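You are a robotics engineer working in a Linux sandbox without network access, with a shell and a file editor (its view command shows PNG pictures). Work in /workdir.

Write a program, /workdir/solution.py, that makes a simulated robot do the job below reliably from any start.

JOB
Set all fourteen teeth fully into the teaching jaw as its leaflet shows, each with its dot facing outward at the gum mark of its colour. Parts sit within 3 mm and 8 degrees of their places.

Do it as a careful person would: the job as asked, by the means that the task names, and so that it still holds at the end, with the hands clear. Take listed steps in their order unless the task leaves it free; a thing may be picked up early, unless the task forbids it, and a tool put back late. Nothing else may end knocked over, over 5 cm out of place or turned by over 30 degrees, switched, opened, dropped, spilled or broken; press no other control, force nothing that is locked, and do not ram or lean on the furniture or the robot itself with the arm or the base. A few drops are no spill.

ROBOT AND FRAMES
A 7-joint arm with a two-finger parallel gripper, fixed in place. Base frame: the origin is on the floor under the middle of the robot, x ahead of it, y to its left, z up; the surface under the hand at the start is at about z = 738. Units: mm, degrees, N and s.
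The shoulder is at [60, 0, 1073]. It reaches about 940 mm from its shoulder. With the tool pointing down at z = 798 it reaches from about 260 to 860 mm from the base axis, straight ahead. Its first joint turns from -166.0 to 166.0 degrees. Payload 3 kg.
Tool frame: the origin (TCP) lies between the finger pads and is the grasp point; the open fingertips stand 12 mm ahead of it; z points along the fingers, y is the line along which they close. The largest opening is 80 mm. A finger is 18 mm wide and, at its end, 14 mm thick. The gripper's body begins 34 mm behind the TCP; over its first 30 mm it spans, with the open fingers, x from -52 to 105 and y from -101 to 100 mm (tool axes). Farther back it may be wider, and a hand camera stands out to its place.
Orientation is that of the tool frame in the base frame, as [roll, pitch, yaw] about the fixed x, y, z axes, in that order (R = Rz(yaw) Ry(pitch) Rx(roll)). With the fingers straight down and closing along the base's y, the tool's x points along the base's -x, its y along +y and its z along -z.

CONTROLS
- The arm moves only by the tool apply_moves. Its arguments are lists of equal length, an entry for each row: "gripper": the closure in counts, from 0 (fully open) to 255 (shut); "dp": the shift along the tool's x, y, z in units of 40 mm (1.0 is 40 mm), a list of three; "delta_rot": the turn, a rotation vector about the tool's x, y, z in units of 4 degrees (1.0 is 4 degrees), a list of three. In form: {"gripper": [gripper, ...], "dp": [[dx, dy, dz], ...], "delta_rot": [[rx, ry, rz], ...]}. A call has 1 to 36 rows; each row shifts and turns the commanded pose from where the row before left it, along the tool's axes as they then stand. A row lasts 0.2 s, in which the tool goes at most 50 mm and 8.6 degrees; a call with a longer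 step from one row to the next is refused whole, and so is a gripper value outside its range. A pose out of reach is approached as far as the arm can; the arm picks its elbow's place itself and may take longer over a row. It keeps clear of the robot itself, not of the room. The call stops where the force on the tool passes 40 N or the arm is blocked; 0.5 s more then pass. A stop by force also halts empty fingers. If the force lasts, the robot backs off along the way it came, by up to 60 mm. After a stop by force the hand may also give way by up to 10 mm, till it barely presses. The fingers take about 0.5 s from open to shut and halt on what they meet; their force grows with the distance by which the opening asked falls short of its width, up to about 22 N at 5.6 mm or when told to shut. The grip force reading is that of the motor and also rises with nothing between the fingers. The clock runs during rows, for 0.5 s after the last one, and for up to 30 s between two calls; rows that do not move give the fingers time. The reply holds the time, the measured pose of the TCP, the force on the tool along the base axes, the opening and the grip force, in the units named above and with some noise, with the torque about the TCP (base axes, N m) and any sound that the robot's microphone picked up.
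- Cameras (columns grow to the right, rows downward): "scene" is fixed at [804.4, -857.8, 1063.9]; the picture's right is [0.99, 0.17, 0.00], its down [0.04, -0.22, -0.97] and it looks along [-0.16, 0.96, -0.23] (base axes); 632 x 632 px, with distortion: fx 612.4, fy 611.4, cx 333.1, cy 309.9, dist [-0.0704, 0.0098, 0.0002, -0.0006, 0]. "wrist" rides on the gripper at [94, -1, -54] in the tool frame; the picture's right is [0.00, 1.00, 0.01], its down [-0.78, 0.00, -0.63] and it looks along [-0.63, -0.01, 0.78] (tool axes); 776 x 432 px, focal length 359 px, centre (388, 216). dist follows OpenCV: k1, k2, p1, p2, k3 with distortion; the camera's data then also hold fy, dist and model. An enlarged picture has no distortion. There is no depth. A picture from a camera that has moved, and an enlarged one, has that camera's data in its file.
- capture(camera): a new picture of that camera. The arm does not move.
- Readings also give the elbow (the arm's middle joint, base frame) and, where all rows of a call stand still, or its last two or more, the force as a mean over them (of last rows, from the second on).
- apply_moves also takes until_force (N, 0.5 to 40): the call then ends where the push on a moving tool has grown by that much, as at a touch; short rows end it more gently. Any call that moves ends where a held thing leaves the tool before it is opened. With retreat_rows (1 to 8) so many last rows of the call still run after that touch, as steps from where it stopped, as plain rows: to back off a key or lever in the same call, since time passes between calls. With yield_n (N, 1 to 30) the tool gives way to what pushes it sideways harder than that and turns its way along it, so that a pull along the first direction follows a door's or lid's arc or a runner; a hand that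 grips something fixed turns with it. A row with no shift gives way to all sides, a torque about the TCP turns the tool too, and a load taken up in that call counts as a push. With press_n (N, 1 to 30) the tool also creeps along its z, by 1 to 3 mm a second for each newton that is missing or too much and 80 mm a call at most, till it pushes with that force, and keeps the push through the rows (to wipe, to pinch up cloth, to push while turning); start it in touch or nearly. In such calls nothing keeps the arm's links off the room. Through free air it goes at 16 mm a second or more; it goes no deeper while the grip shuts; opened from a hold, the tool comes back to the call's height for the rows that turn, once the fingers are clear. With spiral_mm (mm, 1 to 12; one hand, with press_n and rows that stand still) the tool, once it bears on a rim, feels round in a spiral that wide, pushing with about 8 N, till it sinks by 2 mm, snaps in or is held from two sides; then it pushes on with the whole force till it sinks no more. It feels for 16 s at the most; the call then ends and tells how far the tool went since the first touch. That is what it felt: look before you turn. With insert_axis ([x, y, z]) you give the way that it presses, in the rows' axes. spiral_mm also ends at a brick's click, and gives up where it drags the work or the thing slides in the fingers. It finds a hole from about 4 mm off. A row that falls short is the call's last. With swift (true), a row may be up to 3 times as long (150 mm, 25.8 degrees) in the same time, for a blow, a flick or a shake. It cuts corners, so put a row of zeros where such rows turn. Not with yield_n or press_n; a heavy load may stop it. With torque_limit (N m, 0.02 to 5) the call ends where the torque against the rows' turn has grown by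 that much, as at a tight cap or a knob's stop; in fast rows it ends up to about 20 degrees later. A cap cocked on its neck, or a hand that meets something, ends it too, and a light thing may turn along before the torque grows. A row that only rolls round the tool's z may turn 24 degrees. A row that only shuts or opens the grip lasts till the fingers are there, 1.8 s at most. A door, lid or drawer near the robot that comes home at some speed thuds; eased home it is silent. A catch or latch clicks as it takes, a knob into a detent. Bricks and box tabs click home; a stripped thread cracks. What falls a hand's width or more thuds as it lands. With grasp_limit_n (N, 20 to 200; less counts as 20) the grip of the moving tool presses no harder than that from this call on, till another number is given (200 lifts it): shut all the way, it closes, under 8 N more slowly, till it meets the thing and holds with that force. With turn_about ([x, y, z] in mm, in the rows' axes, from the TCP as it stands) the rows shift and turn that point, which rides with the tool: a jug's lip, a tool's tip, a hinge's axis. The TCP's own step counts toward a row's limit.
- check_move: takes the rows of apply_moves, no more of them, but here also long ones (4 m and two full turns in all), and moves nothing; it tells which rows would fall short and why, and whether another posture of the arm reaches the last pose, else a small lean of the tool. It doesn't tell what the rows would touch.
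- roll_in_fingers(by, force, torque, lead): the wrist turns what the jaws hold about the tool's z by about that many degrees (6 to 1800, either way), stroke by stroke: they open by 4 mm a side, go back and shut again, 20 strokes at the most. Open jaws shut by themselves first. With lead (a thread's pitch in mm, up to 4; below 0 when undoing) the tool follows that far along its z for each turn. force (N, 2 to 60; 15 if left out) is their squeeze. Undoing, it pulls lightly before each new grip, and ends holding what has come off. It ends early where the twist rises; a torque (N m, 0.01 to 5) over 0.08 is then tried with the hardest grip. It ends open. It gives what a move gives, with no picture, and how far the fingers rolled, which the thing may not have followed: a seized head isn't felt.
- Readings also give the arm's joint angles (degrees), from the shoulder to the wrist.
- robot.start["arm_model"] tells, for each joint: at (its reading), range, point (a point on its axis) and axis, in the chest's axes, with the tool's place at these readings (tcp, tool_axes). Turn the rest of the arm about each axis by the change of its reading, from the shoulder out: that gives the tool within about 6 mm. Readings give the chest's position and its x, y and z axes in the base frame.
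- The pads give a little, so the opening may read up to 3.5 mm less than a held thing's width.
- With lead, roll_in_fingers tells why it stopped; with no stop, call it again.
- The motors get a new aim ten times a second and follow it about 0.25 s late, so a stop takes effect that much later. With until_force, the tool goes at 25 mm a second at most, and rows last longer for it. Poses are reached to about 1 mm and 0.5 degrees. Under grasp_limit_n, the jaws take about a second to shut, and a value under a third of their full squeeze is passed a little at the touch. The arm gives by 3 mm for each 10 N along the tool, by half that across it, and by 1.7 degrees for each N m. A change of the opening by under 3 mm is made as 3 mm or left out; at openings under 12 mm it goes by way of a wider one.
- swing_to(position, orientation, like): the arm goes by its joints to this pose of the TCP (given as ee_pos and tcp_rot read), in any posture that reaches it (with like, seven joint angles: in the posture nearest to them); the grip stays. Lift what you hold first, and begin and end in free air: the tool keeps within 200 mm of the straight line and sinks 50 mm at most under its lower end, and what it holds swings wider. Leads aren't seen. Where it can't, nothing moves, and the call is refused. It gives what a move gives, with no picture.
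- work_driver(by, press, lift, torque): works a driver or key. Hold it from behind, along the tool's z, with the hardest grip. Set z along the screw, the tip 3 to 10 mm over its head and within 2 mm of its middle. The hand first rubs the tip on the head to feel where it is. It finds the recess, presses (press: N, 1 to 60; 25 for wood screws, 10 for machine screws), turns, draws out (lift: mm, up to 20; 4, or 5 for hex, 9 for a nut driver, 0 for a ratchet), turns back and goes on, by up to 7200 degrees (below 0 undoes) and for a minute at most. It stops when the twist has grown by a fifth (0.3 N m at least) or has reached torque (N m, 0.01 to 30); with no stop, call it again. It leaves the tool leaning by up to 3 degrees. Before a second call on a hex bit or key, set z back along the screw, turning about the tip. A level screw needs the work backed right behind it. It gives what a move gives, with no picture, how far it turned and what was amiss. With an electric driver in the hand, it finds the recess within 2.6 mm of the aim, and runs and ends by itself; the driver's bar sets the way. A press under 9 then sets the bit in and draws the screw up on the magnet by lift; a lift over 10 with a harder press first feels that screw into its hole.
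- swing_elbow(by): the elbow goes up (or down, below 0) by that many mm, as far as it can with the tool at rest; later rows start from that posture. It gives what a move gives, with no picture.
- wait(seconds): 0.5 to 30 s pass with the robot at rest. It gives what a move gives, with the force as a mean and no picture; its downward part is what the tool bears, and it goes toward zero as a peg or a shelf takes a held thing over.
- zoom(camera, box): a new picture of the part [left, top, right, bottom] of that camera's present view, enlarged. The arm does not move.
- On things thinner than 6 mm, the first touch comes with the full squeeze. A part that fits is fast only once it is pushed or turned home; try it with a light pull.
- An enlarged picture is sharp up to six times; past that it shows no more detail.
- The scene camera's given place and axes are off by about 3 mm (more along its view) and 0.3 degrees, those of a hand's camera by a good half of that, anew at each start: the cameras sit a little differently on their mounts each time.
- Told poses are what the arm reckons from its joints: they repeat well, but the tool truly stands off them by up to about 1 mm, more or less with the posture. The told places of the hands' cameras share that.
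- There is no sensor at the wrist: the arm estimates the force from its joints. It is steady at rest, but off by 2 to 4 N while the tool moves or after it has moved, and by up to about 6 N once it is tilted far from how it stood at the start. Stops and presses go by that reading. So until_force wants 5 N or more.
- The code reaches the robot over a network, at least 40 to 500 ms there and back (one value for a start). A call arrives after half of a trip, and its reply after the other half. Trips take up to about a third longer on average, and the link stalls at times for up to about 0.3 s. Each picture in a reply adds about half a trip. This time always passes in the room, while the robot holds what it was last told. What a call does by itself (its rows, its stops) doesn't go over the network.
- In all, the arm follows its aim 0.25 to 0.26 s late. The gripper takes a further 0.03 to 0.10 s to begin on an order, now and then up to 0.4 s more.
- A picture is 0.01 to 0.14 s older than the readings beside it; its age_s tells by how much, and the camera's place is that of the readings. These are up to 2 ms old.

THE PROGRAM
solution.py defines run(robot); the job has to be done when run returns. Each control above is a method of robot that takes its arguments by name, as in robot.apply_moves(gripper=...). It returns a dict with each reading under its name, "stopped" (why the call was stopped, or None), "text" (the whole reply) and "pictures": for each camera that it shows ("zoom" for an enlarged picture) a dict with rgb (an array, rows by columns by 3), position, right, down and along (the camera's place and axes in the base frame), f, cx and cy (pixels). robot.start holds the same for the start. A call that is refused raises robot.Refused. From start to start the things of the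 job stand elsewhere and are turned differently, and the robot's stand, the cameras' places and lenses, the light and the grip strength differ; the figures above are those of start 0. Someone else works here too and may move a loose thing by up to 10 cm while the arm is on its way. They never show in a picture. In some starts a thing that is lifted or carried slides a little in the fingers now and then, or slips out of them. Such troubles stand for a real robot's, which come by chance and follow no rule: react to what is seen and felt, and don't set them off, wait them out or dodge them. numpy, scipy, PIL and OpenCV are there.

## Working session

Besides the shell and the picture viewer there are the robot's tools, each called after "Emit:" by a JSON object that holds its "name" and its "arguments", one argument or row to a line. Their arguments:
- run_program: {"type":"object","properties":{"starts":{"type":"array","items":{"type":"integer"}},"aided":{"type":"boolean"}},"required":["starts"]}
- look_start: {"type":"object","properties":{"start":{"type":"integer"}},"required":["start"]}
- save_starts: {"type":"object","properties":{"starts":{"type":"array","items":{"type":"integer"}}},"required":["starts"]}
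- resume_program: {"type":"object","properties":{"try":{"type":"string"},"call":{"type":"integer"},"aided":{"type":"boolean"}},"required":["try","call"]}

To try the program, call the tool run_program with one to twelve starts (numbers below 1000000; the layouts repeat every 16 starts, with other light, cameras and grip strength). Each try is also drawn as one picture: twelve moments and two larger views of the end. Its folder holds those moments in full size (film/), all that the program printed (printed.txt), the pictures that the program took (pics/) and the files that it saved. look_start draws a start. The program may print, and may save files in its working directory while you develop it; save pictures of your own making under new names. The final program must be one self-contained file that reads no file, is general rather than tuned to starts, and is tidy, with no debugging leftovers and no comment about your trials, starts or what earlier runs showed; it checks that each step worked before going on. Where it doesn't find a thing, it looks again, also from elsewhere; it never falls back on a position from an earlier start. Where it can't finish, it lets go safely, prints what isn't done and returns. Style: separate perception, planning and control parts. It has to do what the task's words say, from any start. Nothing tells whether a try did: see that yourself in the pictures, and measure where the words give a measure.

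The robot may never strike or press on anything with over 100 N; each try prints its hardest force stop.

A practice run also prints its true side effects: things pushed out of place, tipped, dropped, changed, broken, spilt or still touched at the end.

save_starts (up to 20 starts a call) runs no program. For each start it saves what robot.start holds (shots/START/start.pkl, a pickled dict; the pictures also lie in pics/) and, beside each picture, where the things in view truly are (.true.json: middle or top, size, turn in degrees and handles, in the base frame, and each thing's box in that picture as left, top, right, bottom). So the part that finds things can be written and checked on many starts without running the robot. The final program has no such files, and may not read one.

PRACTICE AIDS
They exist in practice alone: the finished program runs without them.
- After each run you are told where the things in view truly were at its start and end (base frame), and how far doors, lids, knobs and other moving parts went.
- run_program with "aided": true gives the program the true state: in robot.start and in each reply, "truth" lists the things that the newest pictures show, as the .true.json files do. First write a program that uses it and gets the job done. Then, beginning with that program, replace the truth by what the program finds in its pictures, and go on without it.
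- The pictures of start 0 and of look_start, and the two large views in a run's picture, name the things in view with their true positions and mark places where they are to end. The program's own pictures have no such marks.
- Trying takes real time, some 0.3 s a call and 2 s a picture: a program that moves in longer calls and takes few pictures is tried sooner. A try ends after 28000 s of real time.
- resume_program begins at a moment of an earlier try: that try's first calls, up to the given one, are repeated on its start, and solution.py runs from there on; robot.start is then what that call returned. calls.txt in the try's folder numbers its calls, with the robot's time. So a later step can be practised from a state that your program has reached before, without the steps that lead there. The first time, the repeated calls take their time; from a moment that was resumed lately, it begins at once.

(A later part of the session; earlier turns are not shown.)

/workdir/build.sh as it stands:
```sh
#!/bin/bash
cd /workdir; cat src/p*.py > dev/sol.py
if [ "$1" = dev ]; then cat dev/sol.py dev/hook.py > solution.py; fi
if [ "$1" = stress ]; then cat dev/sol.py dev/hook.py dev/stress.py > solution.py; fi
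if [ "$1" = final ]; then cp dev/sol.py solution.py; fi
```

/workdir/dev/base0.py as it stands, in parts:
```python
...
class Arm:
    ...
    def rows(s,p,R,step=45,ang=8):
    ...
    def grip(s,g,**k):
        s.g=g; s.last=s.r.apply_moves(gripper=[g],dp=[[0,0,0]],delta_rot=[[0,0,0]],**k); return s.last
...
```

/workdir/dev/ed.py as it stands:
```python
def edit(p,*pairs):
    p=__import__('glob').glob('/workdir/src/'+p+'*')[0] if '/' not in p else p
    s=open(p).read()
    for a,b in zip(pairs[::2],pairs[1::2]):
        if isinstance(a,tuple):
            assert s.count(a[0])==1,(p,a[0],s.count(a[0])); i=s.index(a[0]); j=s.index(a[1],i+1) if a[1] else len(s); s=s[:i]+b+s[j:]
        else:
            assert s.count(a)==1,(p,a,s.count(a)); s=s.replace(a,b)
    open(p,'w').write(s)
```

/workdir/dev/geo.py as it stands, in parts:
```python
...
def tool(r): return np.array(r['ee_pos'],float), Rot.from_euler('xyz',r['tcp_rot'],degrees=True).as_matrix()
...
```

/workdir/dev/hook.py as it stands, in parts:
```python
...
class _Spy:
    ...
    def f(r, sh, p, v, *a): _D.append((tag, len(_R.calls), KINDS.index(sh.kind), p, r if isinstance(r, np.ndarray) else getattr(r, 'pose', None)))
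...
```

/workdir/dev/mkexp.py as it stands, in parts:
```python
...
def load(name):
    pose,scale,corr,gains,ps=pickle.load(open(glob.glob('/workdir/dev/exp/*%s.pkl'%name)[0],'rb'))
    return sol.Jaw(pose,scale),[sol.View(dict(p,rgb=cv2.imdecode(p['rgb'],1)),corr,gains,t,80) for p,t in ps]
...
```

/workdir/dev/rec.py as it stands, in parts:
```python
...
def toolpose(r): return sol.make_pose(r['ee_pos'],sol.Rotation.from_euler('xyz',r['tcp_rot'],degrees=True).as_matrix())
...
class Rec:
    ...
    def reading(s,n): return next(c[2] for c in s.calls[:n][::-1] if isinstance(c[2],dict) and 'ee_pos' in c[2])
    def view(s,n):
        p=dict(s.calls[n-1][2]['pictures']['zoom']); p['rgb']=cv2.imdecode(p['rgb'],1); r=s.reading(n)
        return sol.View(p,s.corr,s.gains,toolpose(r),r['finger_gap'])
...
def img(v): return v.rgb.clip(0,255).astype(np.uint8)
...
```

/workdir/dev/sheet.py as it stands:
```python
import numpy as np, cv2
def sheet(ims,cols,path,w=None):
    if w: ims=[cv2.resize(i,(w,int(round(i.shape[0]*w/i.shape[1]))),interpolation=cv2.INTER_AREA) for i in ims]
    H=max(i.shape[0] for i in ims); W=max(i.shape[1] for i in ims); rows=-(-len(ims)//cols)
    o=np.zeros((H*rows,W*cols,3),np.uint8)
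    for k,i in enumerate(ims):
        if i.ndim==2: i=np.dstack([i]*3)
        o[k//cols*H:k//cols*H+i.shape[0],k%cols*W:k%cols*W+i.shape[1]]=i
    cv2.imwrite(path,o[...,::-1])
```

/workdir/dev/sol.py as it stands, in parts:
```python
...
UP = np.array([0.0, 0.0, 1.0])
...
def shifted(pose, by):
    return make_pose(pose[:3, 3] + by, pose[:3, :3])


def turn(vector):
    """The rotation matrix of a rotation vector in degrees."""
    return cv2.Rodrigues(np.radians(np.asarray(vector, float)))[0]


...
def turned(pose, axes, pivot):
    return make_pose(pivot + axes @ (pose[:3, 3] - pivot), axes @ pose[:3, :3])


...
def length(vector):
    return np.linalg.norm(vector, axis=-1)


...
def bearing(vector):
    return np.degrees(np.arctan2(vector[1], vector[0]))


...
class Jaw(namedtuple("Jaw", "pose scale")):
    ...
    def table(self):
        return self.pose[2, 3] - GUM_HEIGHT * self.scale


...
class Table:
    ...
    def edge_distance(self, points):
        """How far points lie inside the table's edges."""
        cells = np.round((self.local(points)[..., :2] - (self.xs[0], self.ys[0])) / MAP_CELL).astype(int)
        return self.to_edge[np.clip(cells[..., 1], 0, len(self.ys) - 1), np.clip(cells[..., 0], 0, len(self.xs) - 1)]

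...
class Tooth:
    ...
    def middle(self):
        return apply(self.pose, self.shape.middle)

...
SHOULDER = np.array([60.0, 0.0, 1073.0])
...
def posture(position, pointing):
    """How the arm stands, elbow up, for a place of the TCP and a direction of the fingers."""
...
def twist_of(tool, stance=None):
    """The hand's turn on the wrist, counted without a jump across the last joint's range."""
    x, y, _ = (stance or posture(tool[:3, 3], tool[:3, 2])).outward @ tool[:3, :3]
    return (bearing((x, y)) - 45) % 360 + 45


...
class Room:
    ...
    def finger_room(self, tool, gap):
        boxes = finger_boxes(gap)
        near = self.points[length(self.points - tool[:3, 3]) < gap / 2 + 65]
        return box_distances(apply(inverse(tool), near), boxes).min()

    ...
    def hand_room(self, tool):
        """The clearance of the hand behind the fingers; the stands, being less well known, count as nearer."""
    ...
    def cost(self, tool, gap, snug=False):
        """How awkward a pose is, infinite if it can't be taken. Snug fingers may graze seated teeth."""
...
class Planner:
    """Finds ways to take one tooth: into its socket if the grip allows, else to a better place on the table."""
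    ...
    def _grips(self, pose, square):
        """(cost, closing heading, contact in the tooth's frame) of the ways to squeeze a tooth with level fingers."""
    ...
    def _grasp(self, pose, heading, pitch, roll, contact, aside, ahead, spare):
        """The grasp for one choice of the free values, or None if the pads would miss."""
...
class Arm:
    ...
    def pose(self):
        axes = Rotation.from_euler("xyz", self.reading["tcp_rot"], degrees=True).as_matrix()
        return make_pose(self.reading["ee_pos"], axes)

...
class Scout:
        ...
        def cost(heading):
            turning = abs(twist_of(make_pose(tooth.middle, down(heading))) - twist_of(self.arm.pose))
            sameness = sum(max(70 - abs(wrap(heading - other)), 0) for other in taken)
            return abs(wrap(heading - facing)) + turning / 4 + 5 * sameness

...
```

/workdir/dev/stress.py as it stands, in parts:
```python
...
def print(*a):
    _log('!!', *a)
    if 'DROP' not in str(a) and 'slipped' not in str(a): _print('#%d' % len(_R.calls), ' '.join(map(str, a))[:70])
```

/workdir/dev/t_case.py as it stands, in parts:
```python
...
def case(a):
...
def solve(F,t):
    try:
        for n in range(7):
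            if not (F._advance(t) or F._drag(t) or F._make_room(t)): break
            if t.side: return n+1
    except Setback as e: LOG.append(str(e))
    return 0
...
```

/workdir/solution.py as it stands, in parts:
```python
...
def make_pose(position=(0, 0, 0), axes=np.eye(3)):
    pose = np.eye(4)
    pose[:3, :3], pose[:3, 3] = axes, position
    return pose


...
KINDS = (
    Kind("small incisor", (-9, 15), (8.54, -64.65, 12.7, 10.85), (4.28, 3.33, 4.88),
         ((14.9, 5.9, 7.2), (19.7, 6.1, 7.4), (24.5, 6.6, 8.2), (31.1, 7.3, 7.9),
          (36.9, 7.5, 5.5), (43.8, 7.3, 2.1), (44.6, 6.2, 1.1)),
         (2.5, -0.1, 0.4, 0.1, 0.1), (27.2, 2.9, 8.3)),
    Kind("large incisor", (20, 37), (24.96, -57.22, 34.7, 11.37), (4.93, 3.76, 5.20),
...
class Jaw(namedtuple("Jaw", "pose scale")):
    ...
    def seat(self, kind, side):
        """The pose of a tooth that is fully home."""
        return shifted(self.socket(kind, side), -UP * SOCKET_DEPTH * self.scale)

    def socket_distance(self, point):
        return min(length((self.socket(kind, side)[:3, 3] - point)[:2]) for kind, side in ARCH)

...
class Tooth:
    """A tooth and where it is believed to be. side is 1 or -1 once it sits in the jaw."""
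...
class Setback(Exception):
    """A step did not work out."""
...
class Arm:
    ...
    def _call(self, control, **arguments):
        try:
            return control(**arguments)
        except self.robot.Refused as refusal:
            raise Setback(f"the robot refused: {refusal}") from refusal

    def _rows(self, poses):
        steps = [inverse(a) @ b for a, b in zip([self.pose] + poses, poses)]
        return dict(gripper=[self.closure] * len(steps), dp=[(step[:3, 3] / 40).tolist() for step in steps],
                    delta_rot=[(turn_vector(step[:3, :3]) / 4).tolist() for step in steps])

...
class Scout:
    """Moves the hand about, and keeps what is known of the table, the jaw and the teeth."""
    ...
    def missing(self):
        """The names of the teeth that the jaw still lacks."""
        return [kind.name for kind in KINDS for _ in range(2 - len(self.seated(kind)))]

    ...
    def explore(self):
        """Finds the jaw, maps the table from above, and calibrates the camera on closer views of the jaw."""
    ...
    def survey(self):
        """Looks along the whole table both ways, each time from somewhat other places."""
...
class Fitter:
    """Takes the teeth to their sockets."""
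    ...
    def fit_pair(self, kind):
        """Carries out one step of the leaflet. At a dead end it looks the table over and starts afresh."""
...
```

```bash
cd /workdir && export OMP_NUM_THREADS=1 && cat > /tmp/t.py <<'EOF'
import sys; sys.path.insert(0,'/workdir/dev')
from t_case import *
print(START['arm_model']['range'])
R,sc,F,t=case('015_start1002:163')
room=sc.room(t); P=Planner(room,t); print(t.middle,t.shape.scale,sc.table.z,bearing(t.pose[:3,2]))
sol.STRETCH=730
first=bearing(t.pose[:3,2])+90
for h in (9,17,24,28):
  for pitch in (30,40,45,50,55):
    o=[]
    for dh in (-15,0,15):
      for hd,sg in ((first+180,1),(first,-1)):
        g=P._grasp(t.pose,hd+dh,sg*pitch,0,UP*h*t.shape.scale,0,0,14)
        o.append('      none      ' if g is None else '%.0f h%3.0f f%3.0f t%3.0f'%(posture(g.tool[:3,3],g.tool[:3,2]).stretch,room.hand_room(g.tool),room.finger_room(g.tool,g.width),twist_of(g.tool)))
    print(h,pitch,' | '.join(o[::2]))
EOF
python /tmp/t.py
```

```text
[[-164.0, 164.0], [-99.0, 99.0], [-164.0, 164.0], [6.0, 174.0], [-164.0, 164.0], [-33.0, 179.0], [-209.0, 119.0]]
[940. -65. 755.] 1.1369 747.6560999999999 -24.773025955772955
9 30 721 h-18 f 12 t313 | 712 h -7 f 11 t329 | 708 h  6 f  9 t351
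9 40 709 h-20 f 11 t301 | 700 h -5 f 11 t320 | 696 h -2 f  9 t347
9 45 706 h-22 f 10 t294 | 697 h -6 f 10 t313 | 694 h -6 f  8 t345
9 50 703 h-24 f  9 t287 | 695 h -8 f  9 t305 | 694 h -2 f  8 t341
9 55 701 h-26 f  8 t280 | 694 h-10 f  9 t295 | 696 h -8 f  7 t337
17 30 729 h-21 f 19 t313 | 720 h-11 f 19 t331 | 716 h  3 f 17 t352
17 40 717 h-24 f 17 t304 | 708 h -8 f 18 t322 | 704 h  4 f 15 t348
17 45 713 h-25 f 16 t297 | 704 h-10 f 17 t315 | 702 h -1 f 14 t346
17 50 710 h-27 f 14 t290 | 703 h-11 f 17 t307 | 702 h -2 f 13 t342
17 55 709 h-29 f 12 t283 | 702 h-13 f 16 t298 | 703 h -8 f 12 t338
24 30 736 h-24 f 25 t313 | 727 h-14 f 26 t332 | 723 h -0 f 23 t352
24 40 724 h-27 f 22 t306 | 715 h-11 f 25 t324 | 712 h  4 f 21 t349
24 45 720 h-28 f 21 t302 | 711 h-12 f 24 t318 | 709 h  4 f 19 t347
24 50 717 h-30 f 19 t294 | 709 h-14 f 22 t310 | 709 h -2 f 18 t344
24 55 715 h-32 f 17 t286 | 709 h-16 f 20 t301 | 710 h-11 f 16 t340
28 30 740 h-25 f 29 t313 | 731 h-16 f 30 t332 | 727 h -2 f 27 t352
28 40 728 h-28 f 26 t306 | 719 h-13 f 28 t325 | 716 h  2 f 24 t350
28 45 724 h-30 f 24 t302 | 715 h-14 f 27 t319 | 713 h  4 f 22 t348
28 50 721 h-32 f 22 t297 | 713 h-16 f 26 t312 | 713 h -2 f 20 t345
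28 55 719 h-33 f 19 t290 | 713 h-17 f 23 t303 | 714 h-12 f 18 t342
```

```bash
cd /workdir && export OMP_NUM_THREADS=1 && python - <<'EOF'
import sys; sys.path.insert(0,'dev')
from ed import edit
edit('p8',('# Ways to hold a tooth, from','# Ways to press on'),'''# Ways to hold a tooth, from the soundest to the most makeshift: the least height on the tooth, pitches, rolls,
# and how far out on the pads it sits.
STYLES = ((15, range(-50, 51, 5), (0,), (0,)),
          (0, range(-50, 51, 10), (0, -9, 9, -18, 18), (0, 5)),
          (0, (0, -8, 8), (0,), (8, 10, 12)))

# The heights at which a tooth may be gripped, each after its cost. The root gives the pads little hold.
STANDING_GRIPS = ((0, 28), (2, 31), (10, 34))
LYING_GRIPS = ((0, 28), (4, 24), (6, 32), (20, 17), (50, 9))

''',
'''        grips = list(self._grips(pose, square=upright))
        for pitches, rolls, aheads in STYLES[:1] if upright else STYLES:
''','''        for lowest, pitches, rolls, aheads in STYLES[:1] if upright else STYLES:
            grips = [grip for grip in self._grips(pose, square=upright) if grip[2][2] > lowest]
''',
'''                       table.edge_distance(moved).min() / 3)
''','''                       table.edge_distance(moved).min() / 3, (FARTHEST - length(moved.mean(0) - SHOULDER)) / 4)
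''',
'''to bring a lying tooth into the open."""''','''to bring a lying tooth into the open, and within reach."""''',
'EASY = 50.0\n','EASY = 50.0\nFARTHEST = 990.0\n')
edit('p7','207.0, 88.0, 710.0','207.0, 88.0, 715.0')
EOF
./build.sh; cat > dev/t_far.py <<'EOF'
import sys; sys.path.insert(0,'/workdir/dev')
from t_case import *
for a in ('015_start1002:163','010_start10:136','016_start2010:363','015_start1002:195') if len(sys.argv)<2 else ():
    try: R,sc,F,t=case(a)
    except Exception as e: print(a,e); continue
    print(a,solve(F,t),*LOG[:2],sep='\n    ',flush=True)
for x,y,b in ((956,-106,-50),(956,-106,-10),(950,-100,80),(950,-100,170),(965,-110,-40),(935,-90,80),(930,-180,40),(940,-200,200)) if len(sys.argv)>1 else ():
    R,sc,F,t=case('015_start1002:163'); t.pose=turned(t.pose,turn(UP*(b-bearing(t.pose[:3,2]))),t.middle); t.pose=shifted(t.pose,np.r_[(x,y)-t.middle[:2],0])
    print((x,y,b),length(t.middle-SHOULDER).round(),solve(F,t),*LOG[:3],sep=' | ',flush=True)
EOF
(python dev/t_far.py > /tmp/a.txt 2>&1 &); python dev/t_far.py 1; cat /tmp/a.txt
```

```text
(956, -106, -50) | 957.0 | 4 | large incisor [ 956. -106.] t90 NONE 13s | DRAG [-20.  20.] pitch 40 | large incisor [936. -86.] t90 h16 phi26 p+35 o+42 (7) -> [ 698. -135.] t85 p+39 (11) 22s
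(956, -106, -10) | 957.0 | 4 | large incisor [ 956. -106.] t90 NONE 23s | DRAG [-20.  20.] pitch 40 | large incisor [936. -86.] t90 h23 phi26 p+35 o+14 (16) -> [ 702. -134.] t85 p+39 (16) 2s
(950, -100, 80) | 950.0 | 0 | large incisor [ 950. -100.] t90 NONE 13s
(950, -100, 170) | 950.0 | 3 | large incisor [ 950. -100.] t90 h31 phi26 p+39 o+14 (10) -> [685. -85.] t85 p+35 (16) 3s | large incisor [ 693. -110.] t85 h35 phi26 p-14 o+14 (8) -> [ 693. -110.] t0 p+70 (7) 2s
(965, -110, -40) | 966.0 | 0 | large incisor [ 965. -110.] t90 NONE 13s
(935, -90, 80) | 935.0 | 4 | large incisor [935. -90.] t90 h22 phi63 p+35 o+14 (16) -> [ 718. -101.] t85 p+34 (11) 3s | large incisor [ 693. -110.] t85 h28 phi25 p+10 o+21 (14) -> [ 715. -125.] t85 p+9 (29) 9s | large incisor [ 693. -110.] t85 h32 phi25 p-20 o+14 (13) -> [ 693. -110.] t0 p+65 (8) 1s
(930, -180, 40) | 944.0 | 6 | large incisor [ 930. -180.] t90 NONE 13s | DRAG [-15.   4.] pitch 40 | large incisor [ 915. -176.] t90 NONE 13s
(940, -200, 200) | 957.0 | 4 | large incisor [ 940. -200.] t90 NONE 13s | canine [ 827. -216.] t0 h27 phi90 p-10 o+14 (23) -> [ 701. -119.] t0 p-10 (18) 0s | large incisor [ 940. -200.] t90 NONE 13s
015_start1002:163
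    3
    large incisor [940. -65.] t90 h16 phi26 p+35 o+25 (5) -> [ 702. -134.] t85 p+39 (13) 20s
    large incisor [ 693. -110.] t85 h35 phi26 p-20 o+14 (11) -> [ 693. -110.] t0 p+65 (12) 1s
010_start10:136
    3
    large incisor [940. -65.] t90 h21 phi26 p+35 o+33 (14) -> [ 701. -135.] t85 p+39 (18) 14s
    large incisor [ 694. -110.] t85 h32 phi26 p-20 o+14 (10) -> [ 694. -110.] t0 p+65 (9) 1s
016_start2010:363
    3
    large incisor [949. -68.] t89 h17 phi26 p+39 o+42 (10) -> [ 700. -135.] t85 p+44 (8) 6s
    large incisor [ 694. -109.] t85 h32 phi26 p-20 o+14 (10) -> [ 694. -109.] t0 p+65 (9) 1s
015_start1002:195
    3
    large incisor [948. -61.] t90 h8 phi26 p+29 o+16 (3) -> [ 724. -114.] t85 p+34 (15) 21s
    large incisor [ 734. -138.] t85 h28 phi26 p-25 o+14 (8) -> [ 693. -110.] t0 p+60 (10) 1s
```

```bash
cd /workdir && ./build.sh dev && cat >> solution.py <<'EOF'
def _run(robot):
    arm = Arm(robot); scout = Scout(arm); fitter = Fitter(arm, scout)
    scout.explore(); scout.survey()
    scout.teeth = [t for t in scout.teeth if scout.jaw.socket_distance(t.middle) > 20]
    for k, p in ((0, (529, 142)), (0, (541, 127)), (1, (525, 162))):
        s = min((1, -1), key=lambda s: length(scout.jaw.seat(KINDS[k], s)[:2, 3] - p))
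        t = Tooth(scout.shapes[KINDS[k]], scout.jaw.seat(KINDS[k], s)); t.side = s; scout.teeth.append(t)
    fitter.fit_pair(KINDS[1]); print(scout.missing())
EOF
```

```text
(no output)
```

Emit:
{"name": "resume_program", "arguments": {
  "try": "018_start4010",
  "call": 169,
  "aided": true
}}

```text
start 4010: the program ran to its end; ended at 299 s after 0 calls; force stops 0; side effects: jaw large incisor l is still touched; picture: runs/020_start4010/film.png
truly, at the start (base frame, mm): teaching jaw middle [594.0, 179.0, 765.0], turned -53.0 degrees; small incisor tooth middle [415.0, 326.0, 773.0], turned -153.0 degrees; small incisor tooth middle [841.0, 46.0, 773.0], turned -177.0 degrees; large incisor tooth middle [941.0, -65.0, 756.0], turned -115.0 degrees; large incisor tooth middle [490.0, 295.0, 773.0], turned 179.0 degrees; canine tooth middle [321.0, 383.0, 775.0], turned -50.0 degrees; canine tooth middle [827.0, -216.0, 775.0], turned -47.0 degrees; small premolar tooth middle [648.0, -52.0, 772.0], turned -154.0 degrees; small premolar tooth middle [467.0, 382.0, 778.0], turned 90.0 degrees; large premolar tooth middle [516.0, 417.0, 778.0], turned 65.0 degrees; large premolar tooth middle [626.0, -30.0, 757.0], turned 152.0 degrees; large molar tooth middle [319.0, 310.0, 770.0], turned -16.0 degrees; large molar tooth middle [773.0, -196.0, 770.0], turned -35.0 degrees; small molar tooth middle [730.0, 108.0, 770.0], turned -13.0 degrees; small molar tooth middle [366.0, 435.0, 776.0], turned -134.0 degrees
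truly, at the end (base frame, mm): teaching jaw middle [594.0, 179.0, 765.0], turned -53.0 degrees; large incisor tooth middle [710.0, -104.0, 809.0], turned 31.0 degrees; canine tooth middle [827.0, -216.0, 775.0], turned -47.0 degrees; small premolar tooth middle [648.0, -52.0, 772.0], turned -154.0 degrees; large premolar tooth middle [626.0, -30.0, 757.0], turned 152.0 degrees; large molar tooth middle [773.0, -196.0, 770.0], turned -35.0 degrees; tooth rack middle [784.0, -25.0, 757.0], turned -39.0 degrees; jaw leaflet middle [943.0, 169.0, 886.0], turned -49.0 degrees
Traceback (most recent call last):
  File "solution.py", line 2403, in run
    try: _run(_R)
         ~~~~^^^^
  File "solution.py", line 2413, in _run
    arm = Arm(robot); scout = Scout(arm); fitter = Fitter(arm, scout)
  File "solution.py", line 1723, in __init__
    self.lens = View(robot.start["pictures"]["wrist"])
                     ~~~~~~~~~~~~~~~~~~~~~~~^^^^^^^^^
KeyError: 'wrist'

calls 0 pics 0 real 0 robot 0
```

```bash
cd /workdir && sed -i 's/^    arm = Arm(robot); scout = Scout(arm); fitter = Fitter(arm, scout)$/    robot.start["pictures"] = robot.capture(camera="wrist")["pictures"]; arm = Arm(robot); scout = Scout(arm); fitter = Fitter(arm, scout)/' solution.py && tail -9 solution.py > dev/far_probe.py; head -3 dev/far_probe.py | cut -c1-100
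```

```text
_after(Fitter, '_press_down', lambda r, s, t, rise: '%.1f' % rise)
def _run(robot):
    robot.start["pictures"] = robot.capture(camera="wrist")["pictures"]; arm = Arm(robot); scout = S
```

Emit:
{"name": "resume_program", "arguments": {
  "try": "018_start4010",
  "call": 169
}}

```text
start 4010: the program ran to its end; ended at 299 s after 1 calls; force stops 0; side effects: jaw large incisor l is still touched; picture: runs/021_start4010/film.png
truly, at the start (base frame, mm): teaching jaw middle [594.0, 179.0, 765.0], turned -53.0 degrees; small incisor tooth middle [415.0, 326.0, 773.0], turned -153.0 degrees; small incisor tooth middle [841.0, 46.0, 773.0], turned -177.0 degrees; large incisor tooth middle [941.0, -65.0, 756.0], turned -115.0 degrees; large incisor tooth middle [490.0, 295.0, 773.0], turned 179.0 degrees; canine tooth middle [321.0, 383.0, 775.0], turned -50.0 degrees; canine tooth middle [827.0, -216.0, 775.0], turned -47.0 degrees; small premolar tooth middle [648.0, -52.0, 772.0], turned -154.0 degrees; small premolar tooth middle [467.0, 382.0, 778.0], turned 90.0 degrees; large premolar tooth middle [516.0, 417.0, 778.0], turned 65.0 degrees; large premolar tooth middle [626.0, -30.0, 757.0], turned 152.0 degrees; large molar tooth middle [319.0, 310.0, 770.0], turned -16.0 degrees; large molar tooth middle [773.0, -196.0, 770.0], turned -35.0 degrees; small molar tooth middle [730.0, 108.0, 770.0], turned -13.0 degrees; small molar tooth middle [366.0, 435.0, 776.0], turned -134.0 degrees
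truly, at the end (base frame, mm): teaching jaw middle [594.0, 179.0, 765.0], turned -53.0 degrees; large incisor tooth middle [710.0, -104.0, 809.0], turned 31.0 degrees; canine tooth middle [827.0, -216.0, 775.0], turned -47.0 degrees; small premolar tooth middle [648.0, -52.0, 772.0], turned -154.0 degrees; large premolar tooth middle [626.0, -30.0, 757.0], turned 152.0 degrees; large molar tooth middle [773.0, -196.0, 770.0], turned -35.0 degrees; tooth rack middle [784.0, -25.0, 757.0], turned -39.0 degrees; jaw leaflet middle [943.0, 169.0, 886.0], turned -49.0 degrees
Traceback (most recent call last):
  File "solution.py", line 2403, in run
    try: _run(_R)
         ~~~~^^^^
  File "solution.py", line 2414, in _run
    scout.explore(); scout.survey()
    ~~~~~~~~~~~~~^^
  File "solution.py", line 1932, in explore
    first, self.jaw = self._first_sight()
                      ~~~~~~~~~~~~~~~~~^^
  File "solution.py", line 1908, in _first_sight
    for place in pink_places(View(start["pictures"]["scene"]), level)[:2] + around:
                                  ~~~~~~~~~~~~~~~~~^^^^^^^^^
KeyError: 'scene'

calls 1 pics 0 real 1 robot 1
```

```bash
cd /workdir && sed -i 's/robot.capture(camera="wrist")\["pictures"\];/{c: robot.capture(camera=c)["pictures"][c] for c in ("wrist", "scene")};/' solution.py && tail -8 solution.py > dev/far_probe.py; head -2 dev/far_probe.py | cut -c1-140
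```

```text
def _run(robot):
    robot.start["pictures"] = {c: robot.capture(camera=c)["pictures"][c] for c in ("wrist", "scene")}; arm = Arm(robot); scout = Scout(arm);
```

Emit:
{"name": "resume_program", "arguments": {
  "try": "018_start4010",
  "call": 173
}}

```text
start 4010: the program ran to its end; ended at 337 s after 18 calls; force stops 0; side effects: none; picture: runs/022_start4010/film.png
truly, at the start (base frame, mm): teaching jaw middle [594.0, 179.0, 765.0], turned -53.0 degrees; small incisor tooth middle [415.0, 326.0, 773.0], turned -153.0 degrees; small incisor tooth middle [841.0, 46.0, 773.0], turned -177.0 degrees; large incisor tooth middle [941.0, -65.0, 756.0], turned -115.0 degrees; large incisor tooth middle [490.0, 295.0, 773.0], turned 179.0 degrees; canine tooth middle [321.0, 383.0, 775.0], turned -50.0 degrees; canine tooth middle [827.0, -216.0, 775.0], turned -47.0 degrees; small premolar tooth middle [648.0, -52.0, 772.0], turned -154.0 degrees; small premolar tooth middle [467.0, 382.0, 778.0], turned 90.0 degrees; large premolar tooth middle [516.0, 417.0, 778.0], turned 65.0 degrees; large premolar tooth middle [626.0, -30.0, 757.0], turned 152.0 degrees; large molar tooth middle [319.0, 310.0, 770.0], turned -16.0 degrees; large molar tooth middle [773.0, -196.0, 770.0], turned -35.0 degrees; small molar tooth middle [730.0, 108.0, 770.0], turned -13.0 degrees; small molar tooth middle [366.0, 435.0, 776.0], turned -134.0 degrees
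truly, at the end (base frame, mm): teaching jaw middle [594.0, 179.0, 765.0], turned -53.0 degrees; small incisor tooth middle [529.0, 142.0, 792.0], turned -65.0 degrees; small incisor tooth middle [541.0, 127.0, 792.0], turned -41.0 degrees; large incisor tooth middle [820.0, -174.0, 756.0], turned 10.0 degrees; large incisor tooth middle [525.0, 162.0, 793.0], turned -89.0 degrees; canine tooth middle [321.0, 383.0, 775.0], turned -50.0 degrees; canine tooth middle [827.0, -216.0, 775.0], turned -47.0 degrees; small premolar tooth middle [648.0, -52.0, 772.0], turned -154.0 degrees; large premolar tooth middle [626.0, -30.0, 757.0], turned 152.0 degrees; large molar tooth middle [319.0, 310.0, 770.0], turned -16.0 degrees; large molar tooth middle [773.0, -196.0, 770.0], turned -35.0 degrees; small molar tooth middle [730.0, 108.0, 770.0], turned -14.0 degrees; small molar tooth middle [366.0, 435.0, 776.0], turned -134.0 degrees; tooth rack middle [784.0, -25.0, 757.0], turned -39.0 degrees; jaw leaflet middle [943.0, 169.0, 886.0], turned -49.0 degrees
Traceback (most recent call last):
  File "solution.py", line 2403, in run
    try: _run(_R)
         ~~~~^^^^
  File "solution.py", line 2414, in _run
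    scout.explore(); scout.survey()
    ~~~~~~~~~~~~~^^
  File "solution.py", line 1932, in explore
    first, self.jaw = self._first_sight()
                      ~~~~~~~~~~~~~~~~~^^
  File "solution.py", line 1913, in _first_sight
    raise Setback("the teaching jaw is nowhere to be seen")
<run_path>.Setback: the teaching jaw is nowhere to be seen

calls 18 pics 7 real 50 robot 25
```

```bash
cd /workdir && export OMP_NUM_THREADS=1 && cat src/p3*.py && python - <<'EOF'
import sys; sys.path.insert(0,'dev')
from rec import *
r=Rec('022_start4010'); print(r.pics)
sheet([img(r.view(n)) for n in r.pics[:6]],3,'/workdir/pics/a.png',420)
EOF
```

```text
# =============================================================================================
# Perception: the jaw, and the hand camera's calibration
# =============================================================================================

GUM_COLOUR = np.array([215, 135, 150])
MARK_COLOURS = dict(zip(KINDS, np.array([(195, 62, 70), (222, 128, 78), (230, 192, 85), (88, 162, 105),
                                         (78, 116, 195), (148, 94, 190), (75, 74, 80)])))

Sighting = namedtuple("Sighting", "view marks pixels")


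def plane_grid(frame, xs, ys):
    x, y = np.meshgrid(xs, ys)
    return apply(frame, np.stack([x, y, np.zeros_like(x)], -1))


def pink_places(view, level):
    """Places within the arm's reach at which a picture shows something pink, the largest first."""
    found = blobs(cv2.morphologyEx(view.pink, cv2.MORPH_CLOSE, np.ones((7, 7))) > 0.4, 60)
    places = [view.on_level(pixel, level) for pixel, _ in sorted(found, key=lambda blob: -blob[1])]
    return [place for place in places if 300 < length(place[:2]) < 950]


def guess_jaws(view, level, scales):
    """Yields jaws that explain the largest patches of pink in a picture, each to a few mm."""
    cell, half = 3.0, 50
    xs = np.arange(-480, 481, cell)
    grid = plane_grid(make_pose(view.on_level(view.size / 2, level)), xs, xs)
    pink = sample(view.pink, view.project(grid))
    pink = cv2.GaussianBlur(cv2.morphologyEx(pink, cv2.MORPH_CLOSE, np.ones((9, 9))), (0, 0), 1.0)
    density, pink = cv2.blur(pink, (60, 60), borderType=cv2.BORDER_CONSTANT), np.pad(pink, half)
    sections = gum_sections()
    for _ in range(4):
        row, column = np.unravel_index(density.argmax(), density.shape)
        density[length(grid - grid[row, column]) < 150] = 0
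        rows, columns = (slice(max(at - 30, 0), at + 31 + 2 * half) for at in (row, column))
        # The gum's flank shows as a second band, shifted toward the eye.
        flank = (view.eye - grid[row, column]) * (GUM_HEIGHT - PLATE_HEIGHT) / (view.eye[2] - level + GUM_HEIGHT)
        best, jaw = 0.45, None
        for scale, yaw in itertools.product(scales, range(0, 360, 3)):
            band = np.zeros((2 * half + 1,) * 2, np.float32)
            edges = sections @ turn(UP * yaw).T * scale
            ring = np.vstack([edges[:, 0], edges[::-1, 1]])
            for shift in (0, flank * scale):
                cv2.fillPoly(band, [np.round(((ring + shift)[:, :2] / cell + half) * 8).astype(np.int32)], 1.0, shift=3)
            _, match, _, (u, v) = cv2.minMaxLoc(cv2.matchTemplate(pink[rows, columns], band, cv2.TM_CCOEFF_NORMED))
            if match > best:
                best, jaw = match, Jaw(make_pose(grid[rows.start + v, columns.start + u], turn(UP * yaw)), scale)
        if jaw:
            yield jaw


def find_marks(view, jaw, reach, hidden):
    """The gum marks that show within reach (mm) of where the jaw would have them."""
    cell = 0.2
    half = np.array(MARK_HALF) * jaw.scale
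    columns, rows = np.round((half + 1.0) / cell).astype(int)
    x, y = np.meshgrid(np.arange(-columns, columns + 1) * cell, np.arange(-rows, rows + 1) * cell)
    beyond = np.hypot(np.maximum(np.abs(x) - half[0] + 2, 0), np.maximum(np.abs(y) - half[1] + 2, 0)) - 2
    slack = int(reach / cell)
    xs, ys = (np.arange(-n - slack, n + slack + 1) * cell for n in (columns, rows))
    marks, pixels = [], []
    for index, (kind, side) in enumerate(ARCH):
        frame = make_pose(jaw.place(MARKS[index]), jaw.socket(kind, side)[:3, :3])
        if sample(hidden, view.project(plane_grid(frame, x[0, ::4], y[::4, 0])), 1).any():
            continue
        soft = 0.15 + 1.2 / view.pixels_per_mm(frame[:3, 3])
        patch = sample(view.rgb, view.project(plane_grid(frame, xs, ys))) @ unit(MARK_COLOURS[kind] - GUM_COLOUR)
        match = cv2.matchTemplate(np.float32(patch - patch.mean()), np.float32(ramp(beyond, soft, -soft)),
                                  cv2.TM_CCOEFF_NORMED)
        _, best, _, (u, v) = cv2.minMaxLoc(match)
        if best > 0.8 and 0 < u < 2 * slack and 0 < v < 2 * slack:
            fine = [0.5 * (c - a) / max(2 * b - a - c, 1e-6)
                    for a, b, c in (match[v, u - 1:u + 2], match[v - 1:v + 2, u])]
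            marks.append(index)
            pixels.append(view.project(apply(frame, np.r_[(np.add((u, v), fine) - slack) * cell, 0])))
    return Sighting(view, np.array(marks, int), np.reshape(pixels, (-1, 2)))


def align(source, target, stretch):
    """The turn, scale and shift in the plane that take source points to target points."""
    a, b = (p[:, 0] + 1j * p[:, 1] for p in (source, target))
    factor = np.vdot(a - a.mean(), b - b.mean()) / np.vdot(a - a.mean(), a - a.mean())
    factor = factor if stretch else factor / abs(factor)
    return factor, b.mean() - factor * a.mean()


def track_jaw(view, jaw, reach, hidden, least=4, stretch=False):
    """The jaw as the gum marks of one picture place it, with those marks; (None, None) if too few agree."""
    seen = find_marks(view, jaw, reach, hidden)
    if len(seen.marks) < least:
        return None, None
    level = jaw.pose[2, 3]
    model, found = MARKS[seen.marks] * jaw.scale, view.on_level(seen.pixels, level)

    def fitted(chosen):
        factor, shift = align(model[chosen], found[chosen], stretch)
        return Jaw(make_pose((shift.real, shift.imag, level), turn(UP * np.angle(factor, deg=True))),
                   jaw.scale * abs(factor))

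    tolerance = 0.6 + 0.8 / view.pixels_per_mm(found.mean(0))
    agreeing = max((length(fitted(list(pair)).place(MARKS[seen.marks]) - found) < tolerance
                    for pair in itertools.combinations(range(len(found)), 2)), key=np.sum)
    if agreeing.sum() < least:
        return None, None
    return fitted(agreeing), Sighting(view, seen.marks[agreeing], seen.pixels[agreeing])


def detect_jaw(view, level, scale=None):
    """Finds the jaw anywhere in a picture, taking the gum's top to be at the given level."""
    for jaw in guess_jaws(view, level, [scale] if scale else np.arange(0.9, 1.3, 0.06)):
        for reach, least in ((8, 4), (3, 6)):
            jaw = jaw and track_jaw(view, jaw, reach, view.fingers, least, stretch=scale is None)[0]
        if jaw:
            return jaw
    return None


def calibrate(sightings, jaw):
    """The jaw and the error of the camera's mount that fit all sightings, and the misfit in pixels."""
    told = [camera_pose(seen.view.picture) for seen in sightings]

    def unpack(x):
        return Jaw(make_pose(x[:3], turn(UP * x[3])), x[4] / 100), make_pose(x[5:8], turn(x[8:11]))

    def misses(x):
        trial, correction = unpack(x)
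        gaps = []
        for seen, pose, wobble in zip(sightings, told, x[11:].reshape(-1, 3)):
            local = apply(inverse(pose @ correction), trial.place(MARKS[seen.marks]) + wobble)
            gaps.append(seen.view.centre + seen.view.f * local[:, :2] / local[:, 2:] - seen.pixels)
        return np.concatenate(gaps).ravel()

    first = np.r_[jaw.pose[:3, 3], bearing(jaw.pose[:3, 0]), 100 * jaw.scale, np.zeros(6 + 3 * len(told))]
    x = least_squares(lambda x: np.r_[misses(x) / 0.25, x[5:8] / 2.5, x[8:11] / 0.2, x[11:] / 0.3], first).x
    return *unpack(x), np.sqrt(np.mean(misses(x) ** 2))


def white_gains(views, jaw):
    """Channel gains that make the jaw's white plate grey. Where it glares, the fringes of its lettering serve."""
    patch = plane_grid(np.eye(4), np.arange(-25, 25, 0.5), np.arange(-10, 90, 0.5))
    points = jaw.place(patch - UP * (GUM_HEIGHT - PLATE_HEIGHT))
    colours = np.vstack([sample(view.picture["rgb"], view.project(points)).reshape(-1, 3) for view in views])
    colours = colours[(colours.min(1) > 80) & (colours.max(1) < 246)].astype(float)
    if len(colours) < 50:
        return np.ones(3)
    white = np.median(colours / colours.mean(1, keepdims=True), 0)
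    return white.mean() / white


[4, 6, 8, 10, 12, 14, 18]
```

View /workdir/pics/a.png

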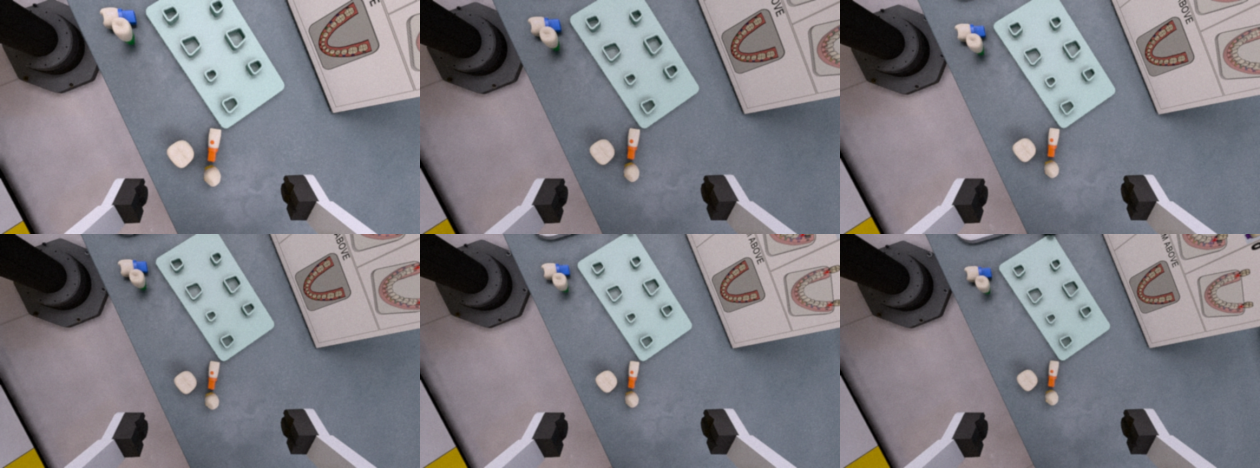

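```bash
cd /workdir && export OMP_NUM_THREADS=1 && python - <<'EOF'
import sys; sys.path.insert(0,'dev')
from rec import *
r=Rec('022_start4010')
for i in (2,4,6,8):
    c=r.calls[i]; T=toolpose(c[2]); print(c[0],len(c[1]['dp']),c[2]['stopped'],c[2]['ee_pos'],c[2]['joint angles'],'%.1f'%sol.posture(T[:3,3],T[:3,2]).stretch,c[2]['text'].split('chest axes')[1][55:330])
EOF
grep -h -o "{'[a-z ]*[0-9]*[a-z ]*':" runs/01[5-7]*/log.txt | sed 's/[0-9]\+/N/' | sort | uniq -c | sort -rn | head; grep -c "short" runs/01[5-7]*/log.txt | grep -v ":0" | head -20
```

```text
apply_moves 18 None [794.9, -178.4, 945.6] [-24.0, 70.7, 9.5, 25.7, 19.9, 98.5, 50.8] 719.4 
apply_moves 23 None [792.7, -177.1, 965.9] [-24.2, 68.8, 9.8, 26.4, 19.9, 99.7, 51.4] 719.0 
apply_moves 25 None [790.3, -177.0, 985.4] [-24.5, 67.5, 10.3, 25.9, 19.7, 101.2, 52.2] 719.3 
apply_moves 27 None [788.9, -177.0, 994.3] [-24.2, 67.8, 9.9, 24.0, 19.7, 102.6, 52.7] 719.2 
    392 {'position':
    254 {'stopped in row N':
      3 {'heard':
runs/017_start3009/log.txt:2
```

```bash
cd /workdir && export OMP_NUM_THREADS=1 && python - <<'EOF'
import sys; sys.path.insert(0,'dev')
from ed import edit
edit('p9','''False if it was stopped."""
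        poses = poses''','''False if it was stopped or fell short."""
        poses = poses''',
'''            self.reading = self._call(self.robot.apply_moves, **self._rows(poses[:36]), **options)
            if self.reading["stopped"]:
                return False
            poses = poses[36:]
''','''            rows, poses = poses[:36], poses[36:]
            self.reading = self._call(self.robot.apply_moves, **self._rows(rows), **options)
            if self.reading["stopped"] or length((self.pose - rows[-1])[:3, 3]) > 15:
                return False
''','''Setback(f"the arm {self.arm.reading['stopped']}")''','''Setback(f"the arm {self.arm.reading['stopped'] or 'fell short'}")''')
EOF
./build.sh final
python - <<'EOF'
import sys; sys.path.insert(0,'dev')
from rec import *
import json,os
# largest miss between commanded and reached pose in recorded runs
worst=[]
for name in ('015_start1002','017_start3012','017_start3009'):
    r=Rec(name); T=toolpose(r.start)
    for i,(n,k,c) in enumerate(r.calls):
        if n=='apply_moves' and isinstance(c,dict) and not c['stopped'] and 'press_n' not in k:
            for p,w in zip(k['dp'],k['delta_rot']): T=T@sol.make_pose(np.array(p)*40,sol.turn(np.array(w)*4))
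            worst.append((round(float(sol.length(T[:3,3]-c['ee_pos'])),1),name,i+1))
        if isinstance(c,dict) and 'ee_pos' in c: T=toolpose(c)
print(sorted(worst)[-6:])
fs=sorted(glob.glob('/workdir/runs/018_start4008/pics/*_zoom.json'),key=lambda f:int(os.path.basename(f).split('_')[0]))
P=[json.load(open(f)) for f in fs]
for i in range(len(P)-5):
    if np.ptp([p['position'] for p in P[i:i+6]],axis=0).max()<25: print(i,fs[i]); j=i
sheet([cv2.imread(f[:-4]+'png')[...,::-1].copy() for f in fs[j-3:j+9]],4,'/workdir/pics/a.png',320)
EOF
```

```text
[(2.6, '017_start3009', 851), (2.6, '017_start3009', 913), (2.6, '017_start3012', 801), (2.7, '017_start3012', 183), (6.0, '017_start3012', 186), (7.7, '017_start3012', 850)]
86 /workdir/runs/018_start4008/pics/375_zoom.json
```

View /workdir/pics/a.png

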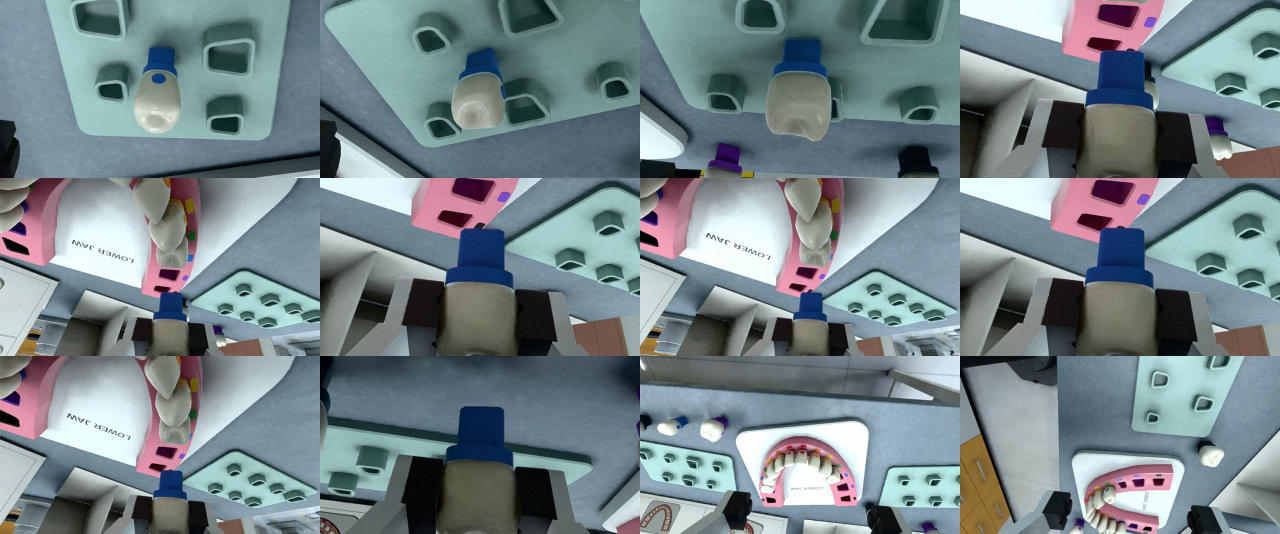

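```bash
cd /workdir && export OMP_NUM_THREADS=1 && python dev/unused.py; (python dev/t_sim.py job 0 2 3 4 5 6 7 > /tmp/j1.txt 2>&1 &); python dev/t_sim.py job 8 9 10 11 12 13 14 15 > /tmp/j2.txt 2>&1; sleep 20; cat /tmp/j1.txt /tmp/j2.txt | cut -c1-150
```

```text
2312 lines; >120: 0 max 120
start 0 [] swings 33 dev 9.7 q [ -93.  -35.  -51.   53.  -51.   -1. -201.] [121.  70. 154. 169.  57.  92.  96.] 35s
    small incisor [289. 320.] t82 h23 phi4 p+10 o+7 (13) -> [343. 232.] t85 p+9 (14) 12s
    small incisor [359. 249.] t85 h28 phi85 p-25 o+14 (4) -> [639.   1.] t0 p+60 (3) 3s
    large incisor [861. -25.] t0 h27 phi14 p-14 o+14 (36) -> [684.  93.] t0 p-14 (29) 1s
    large incisor [259. 348.] t84 h36 phi89 p-20 o+14 (26) -> [684.  93.] t0 p+64 (3) 2s
    small molar [426. 449.] t0 h28 phi14 p-5 o+14 (13) -> [667.  77.] t0 p-4 (44) 1s
start 2 [] swings 37 dev 9.7 q [   7.   -1.  -59.   51.  -41.    5. -181.] [145.  67.  58. 159.  80.  77.  92.] 20s
    small incisor [ 63. 644.] t0 h30 phi0 p-5 o+14 (17) -> [153. 545.] t0 p-4 (58) 0s
    large incisor [550. 588.] t0 h28 phi0 p+0 o+14 (16) -> [679. 397.] t0 p+0 (42) 1s
    large incisor [-40. 453.] t84 h28 phi39 p-14 o+14 (12) -> [702. 389.] t85 p-14 (37) 3s
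    large incisor [679. 397.] t85 h35 phi39 p-20 o+14 (10) -> [679. 397.] t0 p+65 (10) 1s
start 3 [] swings 30 dev 9.9 q [ -36.    6.  -58.   55.  -50.   10. -194.] [101.  66.  55. 151.  73.  90. 103.] 16s
    large premolar [313. 400.] t81 h28 phi79 p+5 o+17 (15) -> [516. 159.] t85 p+9 (40) 2s
    large premolar [521. 135.] t85 h28 phi79 p-25 o+14 (19) -> [521. 135.] t0 p+60 (10) 1s
start 4 [] swings 28 dev 9.9 q [ -21.    1.  -69.   81.  -37.   14. -193.] [124.  56.  47. 157.  58.  59.  93.] 12s
    small incisor [234. 555.] t0 h28 phi0 p+0 o+14 (21) -> [648. 225.] t0 p+0 (24) 1s
No large premolar is in sight.
No large premolar is in sight.
No large premolar is in sight.
No large premolar is in sight.
No large premolar is in sight.
start 5 ['large premolar'] swings 48 dev 9.9 q [ -18.    5.  -56.   46.  -41.   19. -191.] [115.  76.  45. 140.  45.  78. 100.] 22s
    small premolar [365. 698.] t0 h28 phi14 p-5 o+14 (18) -> [299. 636.] t0 p-4 (39) 0s
    large premolar [713. 320.] t0 h28 phi15 p-5 o+14 (15) -> [674. 199.] t0 p-4 (46) 1s
start 6 [] swings 25 dev 9.9 q [ -29.   13.  -45.   40.  -37.   13. -185.] [114.  81.  39. 142.  47.  62.  96.] 14s
    small incisor [517. 572.] t0 h27 phi0 p-5 o+14 (18) -> [251. 521.] t0 p-4 (25) 0s
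    large incisor [923.  63.] t0 h31 phi14 p-25 o+14 (13) -> [703.  39.] t0 p-24 (40) 2s
start 7 [] swings 19 dev 9.9 q [ -36.    4.  -65.   40.  -49.   14. -186.] [ 95.  83.  57. 156.  60.  62.  89.] 19s
    small incisor [386. 562.] t0 h33 phi0 p+0 o+7 (21) -> [464. 414.] t0 p+0 (22) 1s
    large incisor [438. 542.] t0 h27 phi0 p-5 o+13 (17) -> [464. 414.] t0 p-5 (16) 1s
    small premolar [359. 598.] t0 h28 phi0 p+0 o+14 (18) -> [464. 414.] t0 p+0 (15) 1s
    large premolar [450. 485.] t0 h28 phi0 p+0 o+13 (44) -> [464. 414.] t0 p+0 (12) 1s
    small molar [931.  55.] t0 h30 phi90 p-29 o+14 (13) -> [683.  41.] t0 p-29 (30) 2s
start 8 [] swings 30 dev 9.4 q [ -41.    1.  -75.   52.  -54.   10. -192.] [123.  72.  63. 156.  68.  66. 103.] 16s
    large incisor [862.  72.] t0 h28 phi14 p-10 o+14 (16) -> [814. -76.] t0 p-9 (44) 1s
    large molar [440. 593.] t0 h28 phi0 p-5 o+14 (13) -> [616.  52.] t0 p-4 (54) 1s
start 9 [] swings 29 dev 9.4 q [ -41.   -3.  -73.   61.  -56.   14. -191.] [110.  64.  63. 162.  53.  62.  93.] 15s
    large incisor [488. 452.] t0 h28 phi0 p+0 o+14 (20) -> [556.   9.] t0 p+0 (58) 1s
    small premolar [821.  72.] t0 h28 phi0 p+0 o+14 (16) -> [ 781. -145.] t0 p+0 (25) 1s
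start 10 [] swings 32 dev 9.4 q [ -58.   -6.  -44.   37.  -54.   10. -183.] [ 73.  91.  70. 165. 106.  99. 103.] 22s
    large incisor [941. -65.] t86 h24 phi31 p+39 o+32 (10) -> [ 700. -135.] t85 p+40 (19) 4s
    large incisor [ 694. -110.] t85 h32 phi31 p-20 o+14 (10) -> [ 694. -110.] t0 p+65 (8) 1s
    large premolar [626. -30.] t82 h28 phi81 p-25 o+14 (19) -> [654. -81.] t0 p+57 (14) 1s
    small molar [730. 107.] t44 h27 phi49 p+5 o+16 (17) -> [ 669. -100.] t0 p+48 (23) 0s
start 11 [] swings 27 dev 9.4 q [ -68.  -11.  -44.   53.  -52.    7. -182.] [ 82.  61.  70. 169.  44.  66.  92.] 13s
    large molar [386. 488.] t20 h27 phi10 p+0 o+14 (18) -> [363. 259.] t0 p+19 (24) 0s
    small molar [738.  73.] t0 h27 phi0 p+0 o+14 (29) -> [657.  85.] t0 p+0 (19) 1s
start 12 [] swings 32 dev 11.5 q [ -21.   -1.  -54.   72.  -57.    1. -188.] [120.  66.  50. 156. 101.  63.  94.] 16s
    large molar [322. 602.] t0 h27 phi0 p-5 o+14 (15) -> [522. 109.] t0 p-4 (29) 1s
    small molar [676. 337.] t64 h32 phi77 p-25 o+14 (10) -> [731. -20.] t0 p+39 (20) 0s
start 13 [] swings 28 dev 11.5 q [ -23.   13.  -53.   55.  -46.   16. -190.] [100.  70.  57. 142.  49.  67.  94.] 11s
start 14 [] swings 31 dev 11.5 q [ -35.    4.  -47.   50.  -52.    3. -187.] [116.  71.  63. 156.  51.  64.  99.] 16s
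    large incisor [847.  76.] t0 h28 phi0 p-5 o+14 (19) -> [645. 201.] t0 p-4 (31) 1s
    canine [467. 476.] t0 h28 phi75 p-14 o+14 (13) -> [463. 474.] t0 p-15 (25) 1s
start 15 [] swings 23 dev 11.5 q [ -46.   -5.  -53.   56.  -53.   -4. -197.] [ 81.  68.  71. 165.  57.  70.  86.] 14s
    large premolar [466. 330.] t55 h32 phi9 p+0 o+14 (21) -> [731. 162.] t0 p+55 (12) 0s
    large molar [437. 462.] t0 h28 phi0 p+0 o+14 (14) -> [697. 160.] t0 p+0 (42) 1s
```

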